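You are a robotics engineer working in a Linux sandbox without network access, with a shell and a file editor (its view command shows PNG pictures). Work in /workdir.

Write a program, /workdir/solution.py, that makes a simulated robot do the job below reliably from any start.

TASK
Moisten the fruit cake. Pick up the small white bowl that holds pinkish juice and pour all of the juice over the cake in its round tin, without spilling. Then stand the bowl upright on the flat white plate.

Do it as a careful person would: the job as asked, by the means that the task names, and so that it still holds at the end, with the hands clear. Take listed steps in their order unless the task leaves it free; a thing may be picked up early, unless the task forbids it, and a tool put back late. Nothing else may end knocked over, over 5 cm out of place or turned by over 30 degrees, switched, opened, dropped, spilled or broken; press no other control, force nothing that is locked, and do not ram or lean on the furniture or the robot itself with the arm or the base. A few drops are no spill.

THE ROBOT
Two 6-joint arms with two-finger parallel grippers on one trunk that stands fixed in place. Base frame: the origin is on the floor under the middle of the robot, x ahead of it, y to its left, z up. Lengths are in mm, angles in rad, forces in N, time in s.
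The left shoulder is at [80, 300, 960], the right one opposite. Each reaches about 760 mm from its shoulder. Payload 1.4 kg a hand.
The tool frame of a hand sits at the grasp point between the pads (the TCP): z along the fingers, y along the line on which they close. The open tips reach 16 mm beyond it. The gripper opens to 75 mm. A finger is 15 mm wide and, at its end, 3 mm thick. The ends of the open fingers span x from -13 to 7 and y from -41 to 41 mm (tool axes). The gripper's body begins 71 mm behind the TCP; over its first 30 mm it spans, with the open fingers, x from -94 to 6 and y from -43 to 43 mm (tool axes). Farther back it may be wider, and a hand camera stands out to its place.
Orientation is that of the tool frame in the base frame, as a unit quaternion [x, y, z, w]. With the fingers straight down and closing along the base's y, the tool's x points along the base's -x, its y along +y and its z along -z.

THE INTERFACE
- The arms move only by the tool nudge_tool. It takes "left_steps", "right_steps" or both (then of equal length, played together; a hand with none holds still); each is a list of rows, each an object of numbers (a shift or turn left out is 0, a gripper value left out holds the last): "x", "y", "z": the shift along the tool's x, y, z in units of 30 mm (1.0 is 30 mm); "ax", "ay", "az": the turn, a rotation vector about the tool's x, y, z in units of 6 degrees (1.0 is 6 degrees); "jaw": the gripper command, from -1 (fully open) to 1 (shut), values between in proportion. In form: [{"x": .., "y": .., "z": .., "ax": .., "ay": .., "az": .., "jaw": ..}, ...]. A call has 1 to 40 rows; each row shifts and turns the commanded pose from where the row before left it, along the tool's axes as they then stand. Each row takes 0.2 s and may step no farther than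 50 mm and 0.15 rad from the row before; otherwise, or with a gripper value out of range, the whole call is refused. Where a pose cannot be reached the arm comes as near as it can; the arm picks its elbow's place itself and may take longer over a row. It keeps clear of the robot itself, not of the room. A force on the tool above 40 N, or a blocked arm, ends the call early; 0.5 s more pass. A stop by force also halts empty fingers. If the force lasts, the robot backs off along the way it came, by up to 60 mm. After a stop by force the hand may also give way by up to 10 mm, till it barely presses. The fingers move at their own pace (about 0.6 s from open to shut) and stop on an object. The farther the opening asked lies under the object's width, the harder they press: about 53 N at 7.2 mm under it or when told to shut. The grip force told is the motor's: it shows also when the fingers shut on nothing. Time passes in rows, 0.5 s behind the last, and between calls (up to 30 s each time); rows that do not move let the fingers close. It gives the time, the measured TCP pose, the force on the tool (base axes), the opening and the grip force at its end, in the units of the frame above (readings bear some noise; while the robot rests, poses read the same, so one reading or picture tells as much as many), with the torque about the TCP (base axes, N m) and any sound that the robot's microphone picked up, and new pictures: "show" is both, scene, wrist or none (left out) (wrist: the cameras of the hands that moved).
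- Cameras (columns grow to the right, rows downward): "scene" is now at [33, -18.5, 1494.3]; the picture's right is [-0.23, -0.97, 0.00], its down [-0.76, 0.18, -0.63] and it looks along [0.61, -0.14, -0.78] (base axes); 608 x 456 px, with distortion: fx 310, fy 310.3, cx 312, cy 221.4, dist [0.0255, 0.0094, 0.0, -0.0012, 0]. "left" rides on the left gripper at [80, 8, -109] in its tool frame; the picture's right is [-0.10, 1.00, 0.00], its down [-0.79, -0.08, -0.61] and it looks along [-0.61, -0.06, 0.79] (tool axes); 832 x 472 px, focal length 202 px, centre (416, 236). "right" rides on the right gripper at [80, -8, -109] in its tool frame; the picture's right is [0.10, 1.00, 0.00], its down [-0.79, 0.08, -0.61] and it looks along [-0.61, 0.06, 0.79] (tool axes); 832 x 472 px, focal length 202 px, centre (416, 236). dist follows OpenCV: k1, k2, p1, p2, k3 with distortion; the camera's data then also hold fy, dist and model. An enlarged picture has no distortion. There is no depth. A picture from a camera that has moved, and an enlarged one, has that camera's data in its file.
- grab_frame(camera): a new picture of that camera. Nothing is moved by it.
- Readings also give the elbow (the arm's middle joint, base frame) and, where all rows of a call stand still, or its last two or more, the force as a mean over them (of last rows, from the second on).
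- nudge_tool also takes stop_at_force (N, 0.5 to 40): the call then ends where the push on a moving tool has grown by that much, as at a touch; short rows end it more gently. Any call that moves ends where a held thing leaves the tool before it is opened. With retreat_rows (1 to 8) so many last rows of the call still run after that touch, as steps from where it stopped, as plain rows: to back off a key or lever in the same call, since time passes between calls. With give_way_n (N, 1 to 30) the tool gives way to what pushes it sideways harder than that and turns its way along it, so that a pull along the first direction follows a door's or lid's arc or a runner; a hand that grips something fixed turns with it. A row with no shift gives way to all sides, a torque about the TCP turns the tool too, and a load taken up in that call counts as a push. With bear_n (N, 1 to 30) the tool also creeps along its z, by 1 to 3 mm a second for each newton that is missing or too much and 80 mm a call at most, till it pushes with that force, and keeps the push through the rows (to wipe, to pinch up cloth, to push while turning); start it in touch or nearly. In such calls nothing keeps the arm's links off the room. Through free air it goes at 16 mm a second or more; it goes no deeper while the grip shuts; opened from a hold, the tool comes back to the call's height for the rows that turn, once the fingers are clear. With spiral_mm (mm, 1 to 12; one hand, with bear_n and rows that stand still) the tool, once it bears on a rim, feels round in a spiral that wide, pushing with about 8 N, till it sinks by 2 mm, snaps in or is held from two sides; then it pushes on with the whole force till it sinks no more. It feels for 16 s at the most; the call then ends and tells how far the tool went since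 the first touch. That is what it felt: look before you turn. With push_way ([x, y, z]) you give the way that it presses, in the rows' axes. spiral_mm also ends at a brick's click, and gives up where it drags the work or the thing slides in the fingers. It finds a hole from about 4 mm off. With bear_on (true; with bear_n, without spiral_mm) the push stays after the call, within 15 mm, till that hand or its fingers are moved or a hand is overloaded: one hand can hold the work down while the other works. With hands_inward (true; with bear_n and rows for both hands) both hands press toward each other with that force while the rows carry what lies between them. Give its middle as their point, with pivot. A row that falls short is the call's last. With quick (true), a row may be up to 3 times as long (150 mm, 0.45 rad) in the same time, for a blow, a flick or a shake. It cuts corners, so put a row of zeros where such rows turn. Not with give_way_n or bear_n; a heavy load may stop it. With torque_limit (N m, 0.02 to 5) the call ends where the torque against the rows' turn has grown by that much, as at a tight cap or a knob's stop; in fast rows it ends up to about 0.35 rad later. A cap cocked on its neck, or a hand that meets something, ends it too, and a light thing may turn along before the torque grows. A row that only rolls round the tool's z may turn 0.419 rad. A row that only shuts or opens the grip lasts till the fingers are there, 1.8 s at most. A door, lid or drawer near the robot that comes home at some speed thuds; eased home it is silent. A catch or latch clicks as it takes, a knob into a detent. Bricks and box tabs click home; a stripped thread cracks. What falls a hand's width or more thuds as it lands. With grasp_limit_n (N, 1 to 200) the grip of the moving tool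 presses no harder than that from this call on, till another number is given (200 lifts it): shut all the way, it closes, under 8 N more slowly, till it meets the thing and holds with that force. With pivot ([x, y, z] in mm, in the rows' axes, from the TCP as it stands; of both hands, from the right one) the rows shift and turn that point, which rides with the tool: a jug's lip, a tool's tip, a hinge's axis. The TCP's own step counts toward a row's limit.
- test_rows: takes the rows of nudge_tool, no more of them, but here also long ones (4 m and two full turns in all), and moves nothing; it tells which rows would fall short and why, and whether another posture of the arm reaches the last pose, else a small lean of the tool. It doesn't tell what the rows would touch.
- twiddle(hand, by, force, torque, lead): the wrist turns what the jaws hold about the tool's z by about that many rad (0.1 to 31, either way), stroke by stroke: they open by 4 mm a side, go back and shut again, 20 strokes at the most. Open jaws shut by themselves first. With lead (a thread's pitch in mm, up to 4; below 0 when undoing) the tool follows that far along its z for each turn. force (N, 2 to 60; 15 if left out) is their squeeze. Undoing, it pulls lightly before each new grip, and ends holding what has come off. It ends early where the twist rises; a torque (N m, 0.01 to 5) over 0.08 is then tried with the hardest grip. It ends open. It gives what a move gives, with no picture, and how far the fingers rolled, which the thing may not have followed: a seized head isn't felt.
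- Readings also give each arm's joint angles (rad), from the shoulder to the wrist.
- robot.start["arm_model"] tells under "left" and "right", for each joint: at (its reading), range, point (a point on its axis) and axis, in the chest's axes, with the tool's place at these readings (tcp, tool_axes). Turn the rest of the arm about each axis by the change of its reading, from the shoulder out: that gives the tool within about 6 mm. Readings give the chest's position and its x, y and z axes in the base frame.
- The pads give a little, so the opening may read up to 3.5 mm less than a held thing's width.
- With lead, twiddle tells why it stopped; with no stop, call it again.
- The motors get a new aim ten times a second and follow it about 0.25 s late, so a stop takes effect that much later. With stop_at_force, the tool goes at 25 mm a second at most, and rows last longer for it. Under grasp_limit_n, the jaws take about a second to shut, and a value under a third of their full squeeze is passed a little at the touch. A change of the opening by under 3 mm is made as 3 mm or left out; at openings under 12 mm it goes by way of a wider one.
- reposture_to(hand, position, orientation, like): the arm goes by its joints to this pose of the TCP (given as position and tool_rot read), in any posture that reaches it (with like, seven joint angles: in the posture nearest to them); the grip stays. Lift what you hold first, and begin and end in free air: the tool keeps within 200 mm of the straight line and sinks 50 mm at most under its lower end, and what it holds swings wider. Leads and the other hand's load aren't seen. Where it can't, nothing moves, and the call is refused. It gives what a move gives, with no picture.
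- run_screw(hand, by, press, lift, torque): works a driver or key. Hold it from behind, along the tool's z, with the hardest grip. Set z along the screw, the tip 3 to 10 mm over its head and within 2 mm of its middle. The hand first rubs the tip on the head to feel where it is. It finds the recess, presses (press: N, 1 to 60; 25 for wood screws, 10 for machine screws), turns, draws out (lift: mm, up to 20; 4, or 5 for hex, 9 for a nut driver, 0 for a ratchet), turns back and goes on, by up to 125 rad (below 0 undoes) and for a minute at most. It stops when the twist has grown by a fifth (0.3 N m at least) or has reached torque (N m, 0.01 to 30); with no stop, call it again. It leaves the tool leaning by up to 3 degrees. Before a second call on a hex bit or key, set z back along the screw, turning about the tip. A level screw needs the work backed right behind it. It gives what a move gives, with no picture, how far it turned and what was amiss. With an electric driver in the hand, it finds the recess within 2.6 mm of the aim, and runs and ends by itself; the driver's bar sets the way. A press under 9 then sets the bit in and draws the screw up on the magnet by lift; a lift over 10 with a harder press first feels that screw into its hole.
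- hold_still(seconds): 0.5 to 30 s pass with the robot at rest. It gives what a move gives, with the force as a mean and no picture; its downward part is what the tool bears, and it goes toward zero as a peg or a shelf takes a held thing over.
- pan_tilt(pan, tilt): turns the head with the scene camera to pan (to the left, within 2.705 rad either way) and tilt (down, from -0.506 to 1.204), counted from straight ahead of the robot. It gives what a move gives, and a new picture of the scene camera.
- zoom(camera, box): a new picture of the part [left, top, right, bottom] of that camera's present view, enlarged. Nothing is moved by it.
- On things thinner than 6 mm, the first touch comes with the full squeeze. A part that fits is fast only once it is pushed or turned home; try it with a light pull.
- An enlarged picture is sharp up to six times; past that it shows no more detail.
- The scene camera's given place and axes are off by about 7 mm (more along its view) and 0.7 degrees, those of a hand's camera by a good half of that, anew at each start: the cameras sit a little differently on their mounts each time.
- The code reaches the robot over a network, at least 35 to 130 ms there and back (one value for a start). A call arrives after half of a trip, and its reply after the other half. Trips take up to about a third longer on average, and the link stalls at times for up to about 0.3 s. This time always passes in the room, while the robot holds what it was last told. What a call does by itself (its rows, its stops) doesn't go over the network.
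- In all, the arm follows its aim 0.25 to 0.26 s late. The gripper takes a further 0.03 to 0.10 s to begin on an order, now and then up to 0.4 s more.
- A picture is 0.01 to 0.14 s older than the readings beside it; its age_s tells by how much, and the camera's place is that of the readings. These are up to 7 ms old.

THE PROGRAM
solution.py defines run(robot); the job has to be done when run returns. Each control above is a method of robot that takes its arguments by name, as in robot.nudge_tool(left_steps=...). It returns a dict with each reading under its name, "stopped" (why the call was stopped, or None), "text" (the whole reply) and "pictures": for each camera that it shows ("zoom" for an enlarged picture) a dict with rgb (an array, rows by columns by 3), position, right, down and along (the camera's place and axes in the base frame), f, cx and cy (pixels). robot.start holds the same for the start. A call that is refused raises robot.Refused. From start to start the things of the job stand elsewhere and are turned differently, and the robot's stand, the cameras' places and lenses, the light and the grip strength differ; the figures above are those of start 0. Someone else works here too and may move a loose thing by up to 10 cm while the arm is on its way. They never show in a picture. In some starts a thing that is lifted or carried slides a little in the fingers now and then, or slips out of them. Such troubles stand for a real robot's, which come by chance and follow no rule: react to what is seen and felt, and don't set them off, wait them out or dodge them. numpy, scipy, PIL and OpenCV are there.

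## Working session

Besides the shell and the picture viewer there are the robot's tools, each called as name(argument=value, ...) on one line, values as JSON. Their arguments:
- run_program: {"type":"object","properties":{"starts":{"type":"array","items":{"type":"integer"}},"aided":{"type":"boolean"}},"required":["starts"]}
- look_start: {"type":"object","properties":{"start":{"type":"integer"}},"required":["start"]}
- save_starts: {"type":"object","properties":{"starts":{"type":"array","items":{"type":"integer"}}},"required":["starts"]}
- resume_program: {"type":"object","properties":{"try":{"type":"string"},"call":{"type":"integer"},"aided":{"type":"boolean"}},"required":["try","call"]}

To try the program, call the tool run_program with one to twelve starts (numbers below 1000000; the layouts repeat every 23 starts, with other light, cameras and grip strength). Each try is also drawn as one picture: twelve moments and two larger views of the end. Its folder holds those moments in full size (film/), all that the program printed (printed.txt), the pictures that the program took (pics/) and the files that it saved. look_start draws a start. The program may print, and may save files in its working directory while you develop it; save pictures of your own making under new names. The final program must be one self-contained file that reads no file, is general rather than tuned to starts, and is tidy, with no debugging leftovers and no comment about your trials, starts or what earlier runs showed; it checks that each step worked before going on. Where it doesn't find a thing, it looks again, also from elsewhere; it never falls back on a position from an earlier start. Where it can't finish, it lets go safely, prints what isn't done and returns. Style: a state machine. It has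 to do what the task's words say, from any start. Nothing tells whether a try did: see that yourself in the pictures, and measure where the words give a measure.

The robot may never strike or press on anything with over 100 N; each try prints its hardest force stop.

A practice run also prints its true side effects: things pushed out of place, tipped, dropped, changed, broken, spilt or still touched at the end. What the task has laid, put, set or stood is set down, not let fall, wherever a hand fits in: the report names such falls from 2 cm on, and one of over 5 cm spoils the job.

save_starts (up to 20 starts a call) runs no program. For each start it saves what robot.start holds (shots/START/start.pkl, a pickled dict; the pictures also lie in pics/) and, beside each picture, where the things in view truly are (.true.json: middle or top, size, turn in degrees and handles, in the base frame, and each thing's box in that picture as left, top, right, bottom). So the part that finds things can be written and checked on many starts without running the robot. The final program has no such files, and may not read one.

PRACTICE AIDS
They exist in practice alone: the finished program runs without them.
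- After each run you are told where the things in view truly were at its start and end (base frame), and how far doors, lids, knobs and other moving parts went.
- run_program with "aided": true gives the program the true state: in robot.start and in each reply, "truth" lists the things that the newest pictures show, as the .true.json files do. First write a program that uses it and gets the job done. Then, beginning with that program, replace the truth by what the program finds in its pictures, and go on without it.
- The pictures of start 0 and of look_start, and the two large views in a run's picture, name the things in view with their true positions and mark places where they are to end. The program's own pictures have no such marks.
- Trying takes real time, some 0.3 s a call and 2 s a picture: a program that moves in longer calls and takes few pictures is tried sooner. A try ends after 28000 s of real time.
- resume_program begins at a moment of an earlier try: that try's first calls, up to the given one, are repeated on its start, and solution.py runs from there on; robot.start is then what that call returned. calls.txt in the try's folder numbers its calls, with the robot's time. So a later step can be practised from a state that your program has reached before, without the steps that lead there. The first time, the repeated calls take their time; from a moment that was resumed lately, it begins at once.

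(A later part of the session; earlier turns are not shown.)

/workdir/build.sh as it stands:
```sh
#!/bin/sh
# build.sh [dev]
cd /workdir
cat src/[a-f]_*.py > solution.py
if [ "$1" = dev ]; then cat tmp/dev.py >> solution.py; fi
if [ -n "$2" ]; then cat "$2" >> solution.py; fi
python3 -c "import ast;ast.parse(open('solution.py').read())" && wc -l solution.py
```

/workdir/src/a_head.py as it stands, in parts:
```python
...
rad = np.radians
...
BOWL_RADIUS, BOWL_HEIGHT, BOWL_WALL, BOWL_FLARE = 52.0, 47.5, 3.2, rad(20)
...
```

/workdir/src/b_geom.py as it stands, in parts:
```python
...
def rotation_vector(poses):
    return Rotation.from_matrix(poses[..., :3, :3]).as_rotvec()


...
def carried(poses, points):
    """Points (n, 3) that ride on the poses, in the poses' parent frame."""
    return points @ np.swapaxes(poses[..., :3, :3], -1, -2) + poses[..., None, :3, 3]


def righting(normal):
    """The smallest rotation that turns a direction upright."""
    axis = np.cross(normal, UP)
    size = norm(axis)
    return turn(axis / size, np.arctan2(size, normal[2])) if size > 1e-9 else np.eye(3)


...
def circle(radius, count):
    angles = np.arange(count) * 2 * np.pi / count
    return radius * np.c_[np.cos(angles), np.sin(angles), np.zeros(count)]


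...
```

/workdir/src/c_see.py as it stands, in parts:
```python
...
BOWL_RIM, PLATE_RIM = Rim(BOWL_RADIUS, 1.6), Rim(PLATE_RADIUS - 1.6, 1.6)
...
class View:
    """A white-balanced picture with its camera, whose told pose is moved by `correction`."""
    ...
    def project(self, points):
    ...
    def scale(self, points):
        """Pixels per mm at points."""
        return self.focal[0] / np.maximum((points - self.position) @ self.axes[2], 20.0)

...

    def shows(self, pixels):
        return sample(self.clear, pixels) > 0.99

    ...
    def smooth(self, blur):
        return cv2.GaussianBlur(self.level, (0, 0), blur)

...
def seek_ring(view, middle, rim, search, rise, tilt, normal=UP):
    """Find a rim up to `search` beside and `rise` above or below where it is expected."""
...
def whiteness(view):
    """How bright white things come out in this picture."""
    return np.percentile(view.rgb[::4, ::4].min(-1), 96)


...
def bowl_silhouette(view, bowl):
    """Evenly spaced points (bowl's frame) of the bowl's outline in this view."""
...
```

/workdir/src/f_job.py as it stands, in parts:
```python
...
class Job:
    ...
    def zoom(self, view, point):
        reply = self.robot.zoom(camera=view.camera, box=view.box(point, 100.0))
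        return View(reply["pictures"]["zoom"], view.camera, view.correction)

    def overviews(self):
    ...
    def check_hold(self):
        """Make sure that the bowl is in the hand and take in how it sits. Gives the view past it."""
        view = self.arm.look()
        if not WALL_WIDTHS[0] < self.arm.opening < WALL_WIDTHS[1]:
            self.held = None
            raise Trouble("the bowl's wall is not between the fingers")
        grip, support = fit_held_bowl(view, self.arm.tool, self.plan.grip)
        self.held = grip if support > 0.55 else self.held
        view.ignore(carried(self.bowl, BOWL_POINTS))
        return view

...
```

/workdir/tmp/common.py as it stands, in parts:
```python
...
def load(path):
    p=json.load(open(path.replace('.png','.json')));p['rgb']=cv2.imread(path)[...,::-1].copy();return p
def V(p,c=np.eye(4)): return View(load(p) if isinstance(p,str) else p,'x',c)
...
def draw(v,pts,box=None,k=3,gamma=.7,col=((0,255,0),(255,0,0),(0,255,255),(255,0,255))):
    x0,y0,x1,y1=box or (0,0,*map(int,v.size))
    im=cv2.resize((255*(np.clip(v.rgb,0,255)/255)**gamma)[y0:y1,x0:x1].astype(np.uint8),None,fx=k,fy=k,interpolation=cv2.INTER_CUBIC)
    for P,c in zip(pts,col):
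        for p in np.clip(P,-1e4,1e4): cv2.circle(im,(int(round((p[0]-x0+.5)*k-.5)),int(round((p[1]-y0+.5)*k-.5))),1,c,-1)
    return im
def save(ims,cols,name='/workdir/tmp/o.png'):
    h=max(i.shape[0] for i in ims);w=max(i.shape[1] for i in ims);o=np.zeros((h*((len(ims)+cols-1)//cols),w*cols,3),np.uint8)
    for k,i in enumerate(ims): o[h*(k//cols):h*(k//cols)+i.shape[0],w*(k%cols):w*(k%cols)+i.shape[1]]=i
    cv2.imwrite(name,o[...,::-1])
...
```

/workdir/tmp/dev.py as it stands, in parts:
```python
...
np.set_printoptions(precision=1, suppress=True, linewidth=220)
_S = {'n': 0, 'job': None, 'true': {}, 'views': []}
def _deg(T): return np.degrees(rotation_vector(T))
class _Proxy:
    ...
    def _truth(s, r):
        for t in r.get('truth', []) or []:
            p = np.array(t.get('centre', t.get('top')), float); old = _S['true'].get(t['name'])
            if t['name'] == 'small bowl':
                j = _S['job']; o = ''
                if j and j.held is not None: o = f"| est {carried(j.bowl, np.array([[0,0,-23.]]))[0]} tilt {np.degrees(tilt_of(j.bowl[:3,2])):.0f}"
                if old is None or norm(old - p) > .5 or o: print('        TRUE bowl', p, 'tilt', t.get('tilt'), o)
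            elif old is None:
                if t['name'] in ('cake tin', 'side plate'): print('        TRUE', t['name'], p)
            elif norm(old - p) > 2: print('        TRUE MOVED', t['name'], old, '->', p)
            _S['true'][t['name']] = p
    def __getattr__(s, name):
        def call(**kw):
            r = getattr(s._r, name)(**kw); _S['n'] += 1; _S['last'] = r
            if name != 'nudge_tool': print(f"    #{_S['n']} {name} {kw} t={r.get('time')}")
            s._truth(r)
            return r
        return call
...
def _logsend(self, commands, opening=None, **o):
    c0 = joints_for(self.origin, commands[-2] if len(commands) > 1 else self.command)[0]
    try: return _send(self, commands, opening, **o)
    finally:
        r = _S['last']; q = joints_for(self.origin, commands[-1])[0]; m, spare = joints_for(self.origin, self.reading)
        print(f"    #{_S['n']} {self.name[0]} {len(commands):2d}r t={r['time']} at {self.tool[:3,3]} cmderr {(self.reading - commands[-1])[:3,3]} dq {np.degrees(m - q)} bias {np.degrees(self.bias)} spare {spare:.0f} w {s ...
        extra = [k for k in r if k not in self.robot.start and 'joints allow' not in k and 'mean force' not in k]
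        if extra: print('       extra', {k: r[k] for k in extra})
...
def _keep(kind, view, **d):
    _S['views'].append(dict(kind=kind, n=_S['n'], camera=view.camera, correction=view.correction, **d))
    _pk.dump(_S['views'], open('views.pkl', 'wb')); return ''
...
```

```bash
cd /workdir && cat >> tmp/common.py <<'E'
def views(run):
    """records of views.pkl with .view attached (matched to pics in order)"""
    d=f'/workdir/runs/{run}'
    vs=pickle.load(open(d+'/views.pkl','rb'))
    pics=[p for p in sorted(glob.glob(d+'/pics/*.png')) if not os.path.basename(p).startswith('000')]
    js=[json.load(open(p.replace('.png','.json'))) for p in pics]
    for v in vs:
        if 'pos' in v:
            k=int(np.argmin([norm(np.array(j['position'])-v['pos'])+abs(j['f']-v['f'])+norm(np.array(j['along'])-v['along'])*100+(1e-6*abs(i-v['k'])) for i,j in enumerate(js)]))
            v['pic']=pics[k]
    return vs,pics
E
cat > tmp/h1.py <<'E'
exec(open('/workdir/tmp/common.py').read())
vs,pics=views('008_start0')
m={16:'021',21:'027',24:'031',29:'039',35:'047',39:'052',63:'082',69:'089',71:'092',74:'095'}
ims=[]
for v in vs:
    if v['kind']=='held' and v['n'] in m:
        w=V(f"/workdir/runs/008_start0/pics/{m[v['n']]}_right.png",v['correction'])
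        b0=v['tool']@inv(v['grip']);b1=v['tool']@inv(v['fit'])
        ims.append(draw(w,[w.project(carried(b0,bowl_silhouette(w,b0))),w.project(carried(b1,bowl_silhouette(w,b1)))],(250,60,700,400),k=1))
save(ims[:6],3)
E
python3 tmp/h1.py
```

```text
(no output)
```

View /workdir/tmp/o.png

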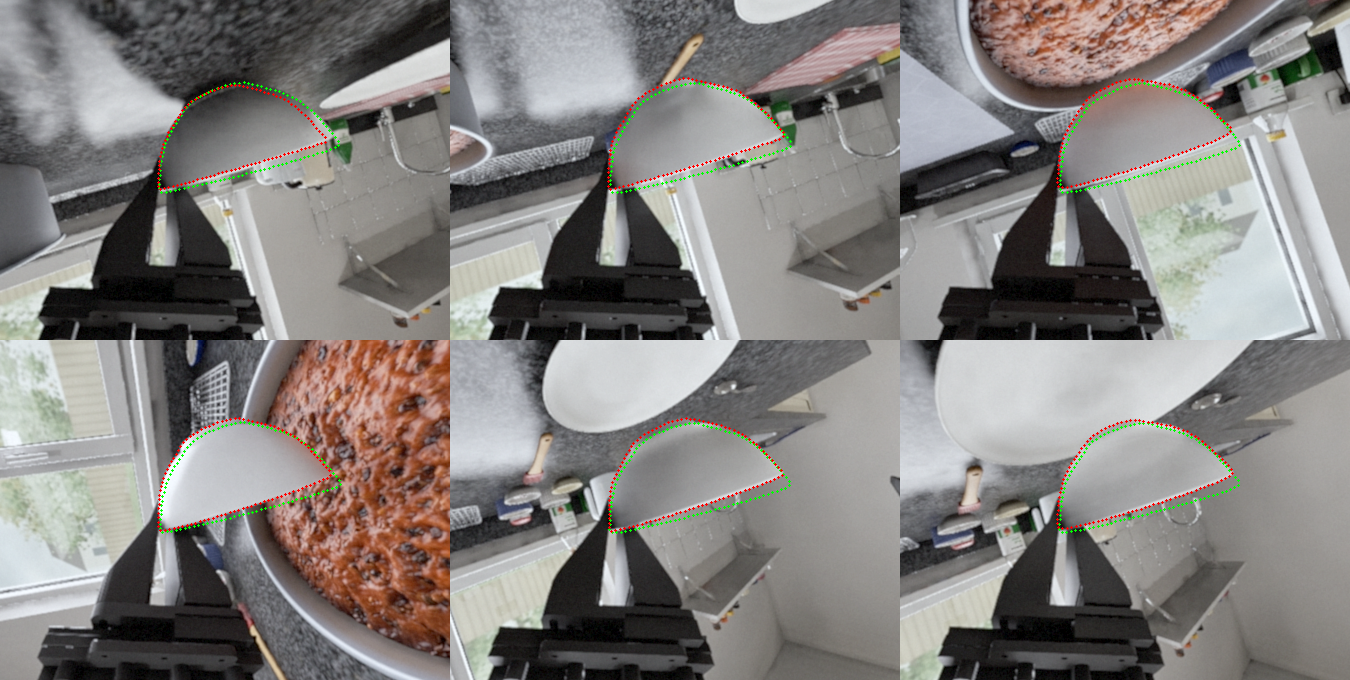

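```bash
cd /workdir && cat > tmp/h1.py <<'E'
exec(open('/workdir/tmp/common.py').read())
vs,pics=views('008_start0')
m={8:'010',54:'071',92:'116',125:'154'}
ims=[]
for v in vs:
    if v['kind']=='ring' and v['n'] in m:
        w=V(f"/workdir/runs/008_start0/pics/{m[v['n']]}_zoom.png",v['correction'])
        ims.append(draw(w,[w.project(v['middle']+circle(53.6,60)@righting(v['normal']))],None,k=1,gamma=1.6))
save(ims,2)
E
python3 tmp/h1.py
```

```text
(no output)
```

View /workdir/tmp/o.png

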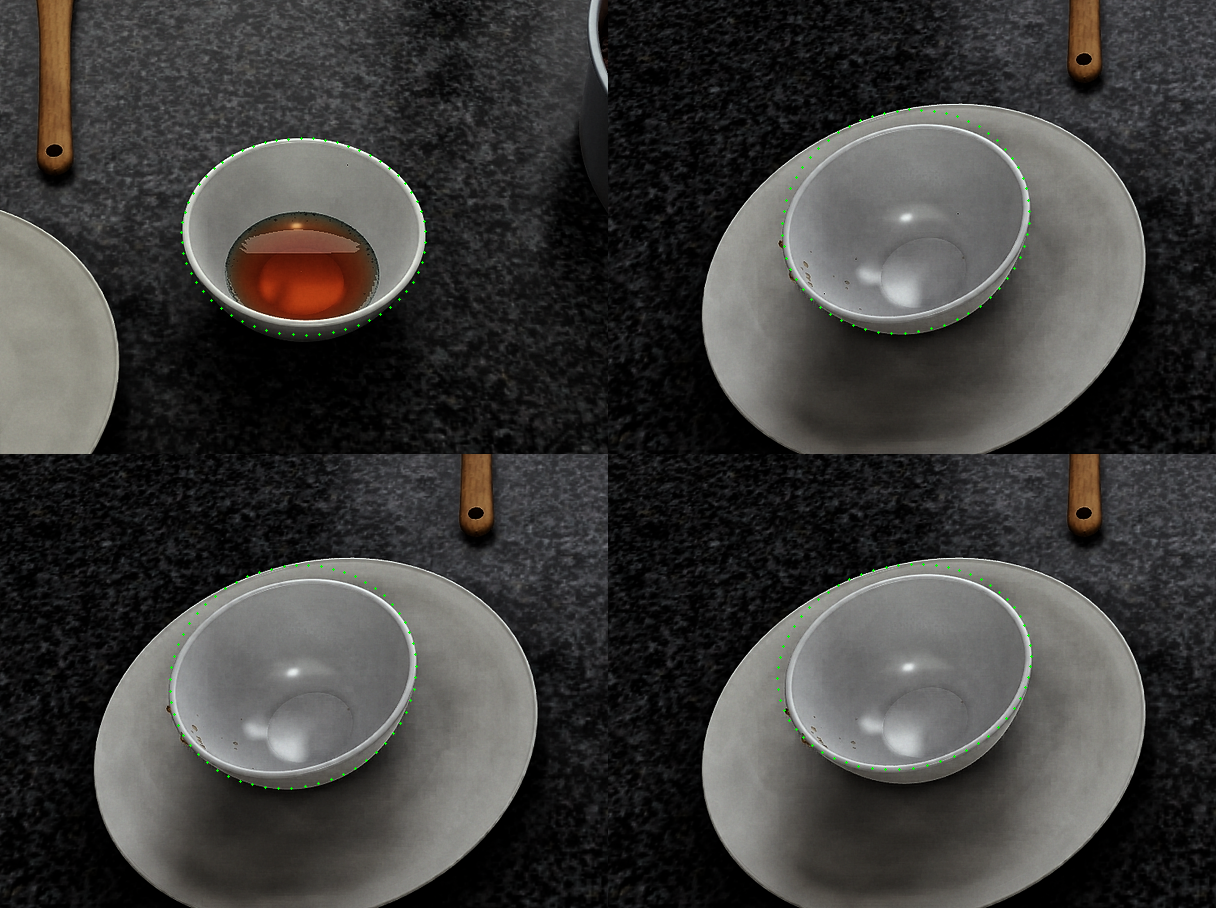

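```bash
cd /workdir && cat > tmp/h1.py <<'E'
exec(open('/workdir/tmp/common.py').read())
vs,pics=views('008_start0')
m={8:'010',33:'044',54:'071',92:'116',125:'154'}
ims=[]
for v in vs:
    if v['kind']=='ring' and v['n'] in m:
        w=V(f"/workdir/runs/008_start0/pics/{m[v['n']]}_zoom.png",v['correction'])
        k=int(7*w.scale(v['guess']))|1
        s=cv2.GaussianBlur(w.level,(0,0),1.0)
        th=cv2.morphologyEx(s,cv2.MORPH_TOPHAT,cv2.getStructuringElement(cv2.MORPH_ELLIPSE,(k,k)))
        bright=w.rgb.min(-1)/whiteness(w)
        w.level=3*th*np.clip(cv2.GaussianBlur(bright,(0,0),1.5),0,1)**2
        r=seek_ring(w,v['guess'],BOWL_RIM,*v['args'])
        print(k,r.middle,np.degrees(r.normal[:2]),r.support)
        w.rgb=np.dstack([np.clip(w.level*400,0,255)]*3)
        ims.append(draw(w,[w.project(r.middle+circle(53.6,60)@righting(r.normal))],None,k=1,gamma=1))
save(ims,3)
E
python3 tmp/h1.py
```

```text
15 [488.9 -25.1 940.8] [ 0.2 -0. ] 1.0
15 [ 581.9 -332.4 1050.3] [-21.1  13. ] 0.825
15 [437.7 167.6 947.6] [ 0.8 -0.3] 1.0
15 [445.9 177.  947.6] [ 0.9 -0.4] 0.9916666666666667
15 [449.1 173.8 947.8] [ 0.8 -0.3] 1.0
```

View /workdir/tmp/o.png

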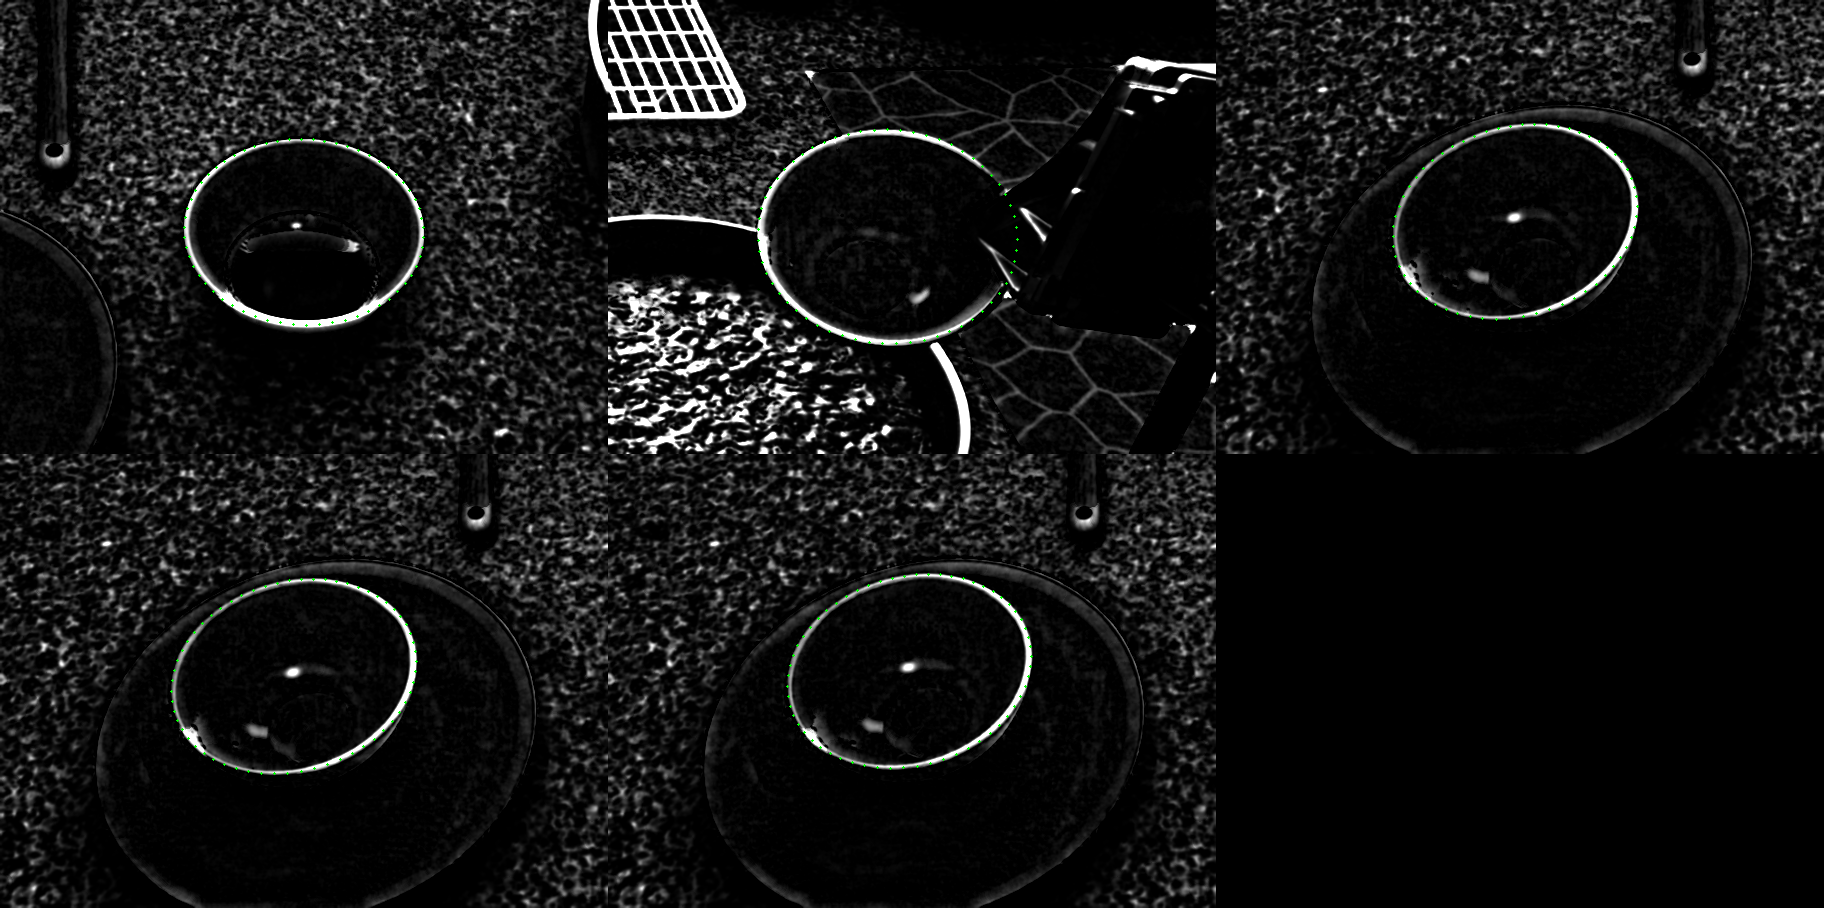

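```bash
cd /workdir && python3 - <<'E'
import re
def sub(f,a,b):
    s=open(f).read(); assert s.count(a)==1,(f,a,s.count(a)); open(f,'w').write(s.replace(a,b))
sub('src/c_see.py','''    def shows(self, pixels):''','''    def keep_ridges(self, width):
        """Keep of the level only bright lines, up to so many pixels wide."""
        kernel = cv2.getStructuringElement(cv2.MORPH_ELLIPSE, (int(width) | 1,) * 2)
        level = self.smooth(1.0)
        white = np.minimum(np.exp(level) / (whiteness(self) + 25.0), 1.0)
        self.level = np.float32(3.0 * white**2 * cv2.morphologyEx(level, cv2.MORPH_TOPHAT, kernel))

    def shows(self, pixels):''')
sub('src/f_job.py','''        return View(reply["pictures"]["zoom"], view.camera, view.correction)
''','''        close = View(reply["pictures"]["zoom"], view.camera, view.correction)
        close.keep_ridges(2.2 * BOWL_WALL * close.scale(point))
        return close
''')
sub('src/f_job.py','''        self.held = grip if support > 0.55 else self.held
''','''        slide = inv(self.held) @ grip
        if support > 0.55 and (norm(slide[:3, 3]) > 9.0 or norm(rotation_vector(slide)) > rad(9)):
            self.held = grip
''')
sub('tmp/dev.py',"elif norm(old - p) > 2:","elif norm(old - p) > 2 and t['name'] in ('cake tin', 'side plate'):")
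sub('tmp/dev.py',"correction=view.correction, **d)","correction=view.correction, pos=carried(inv(view.correction), view.position[None])[0], along=view.axes[2] @ view.correction[:3,:3], f=view.focal[0], k=_S['pics'], **d)")
sub('tmp/dev.py',"_S = {'n': 0,","_S = {'n': 0, 'pics': 0,")
sub('tmp/dev.py',"_S['last'] = r\n","_S['last'] = r; _S['pics'] += len(r.get('pictures') or {})\n")
sub('tmp/dev.py',"""            s._truth(r)
            return r""","""            if name != 'nudge_tool': s._truth(r)
            return r""")
sub('tmp/dev.py',"        extra = [k","        self.robot._truth(r)\n        extra = [k")
E
./build.sh dev
```

```text
1299 solution.py
```

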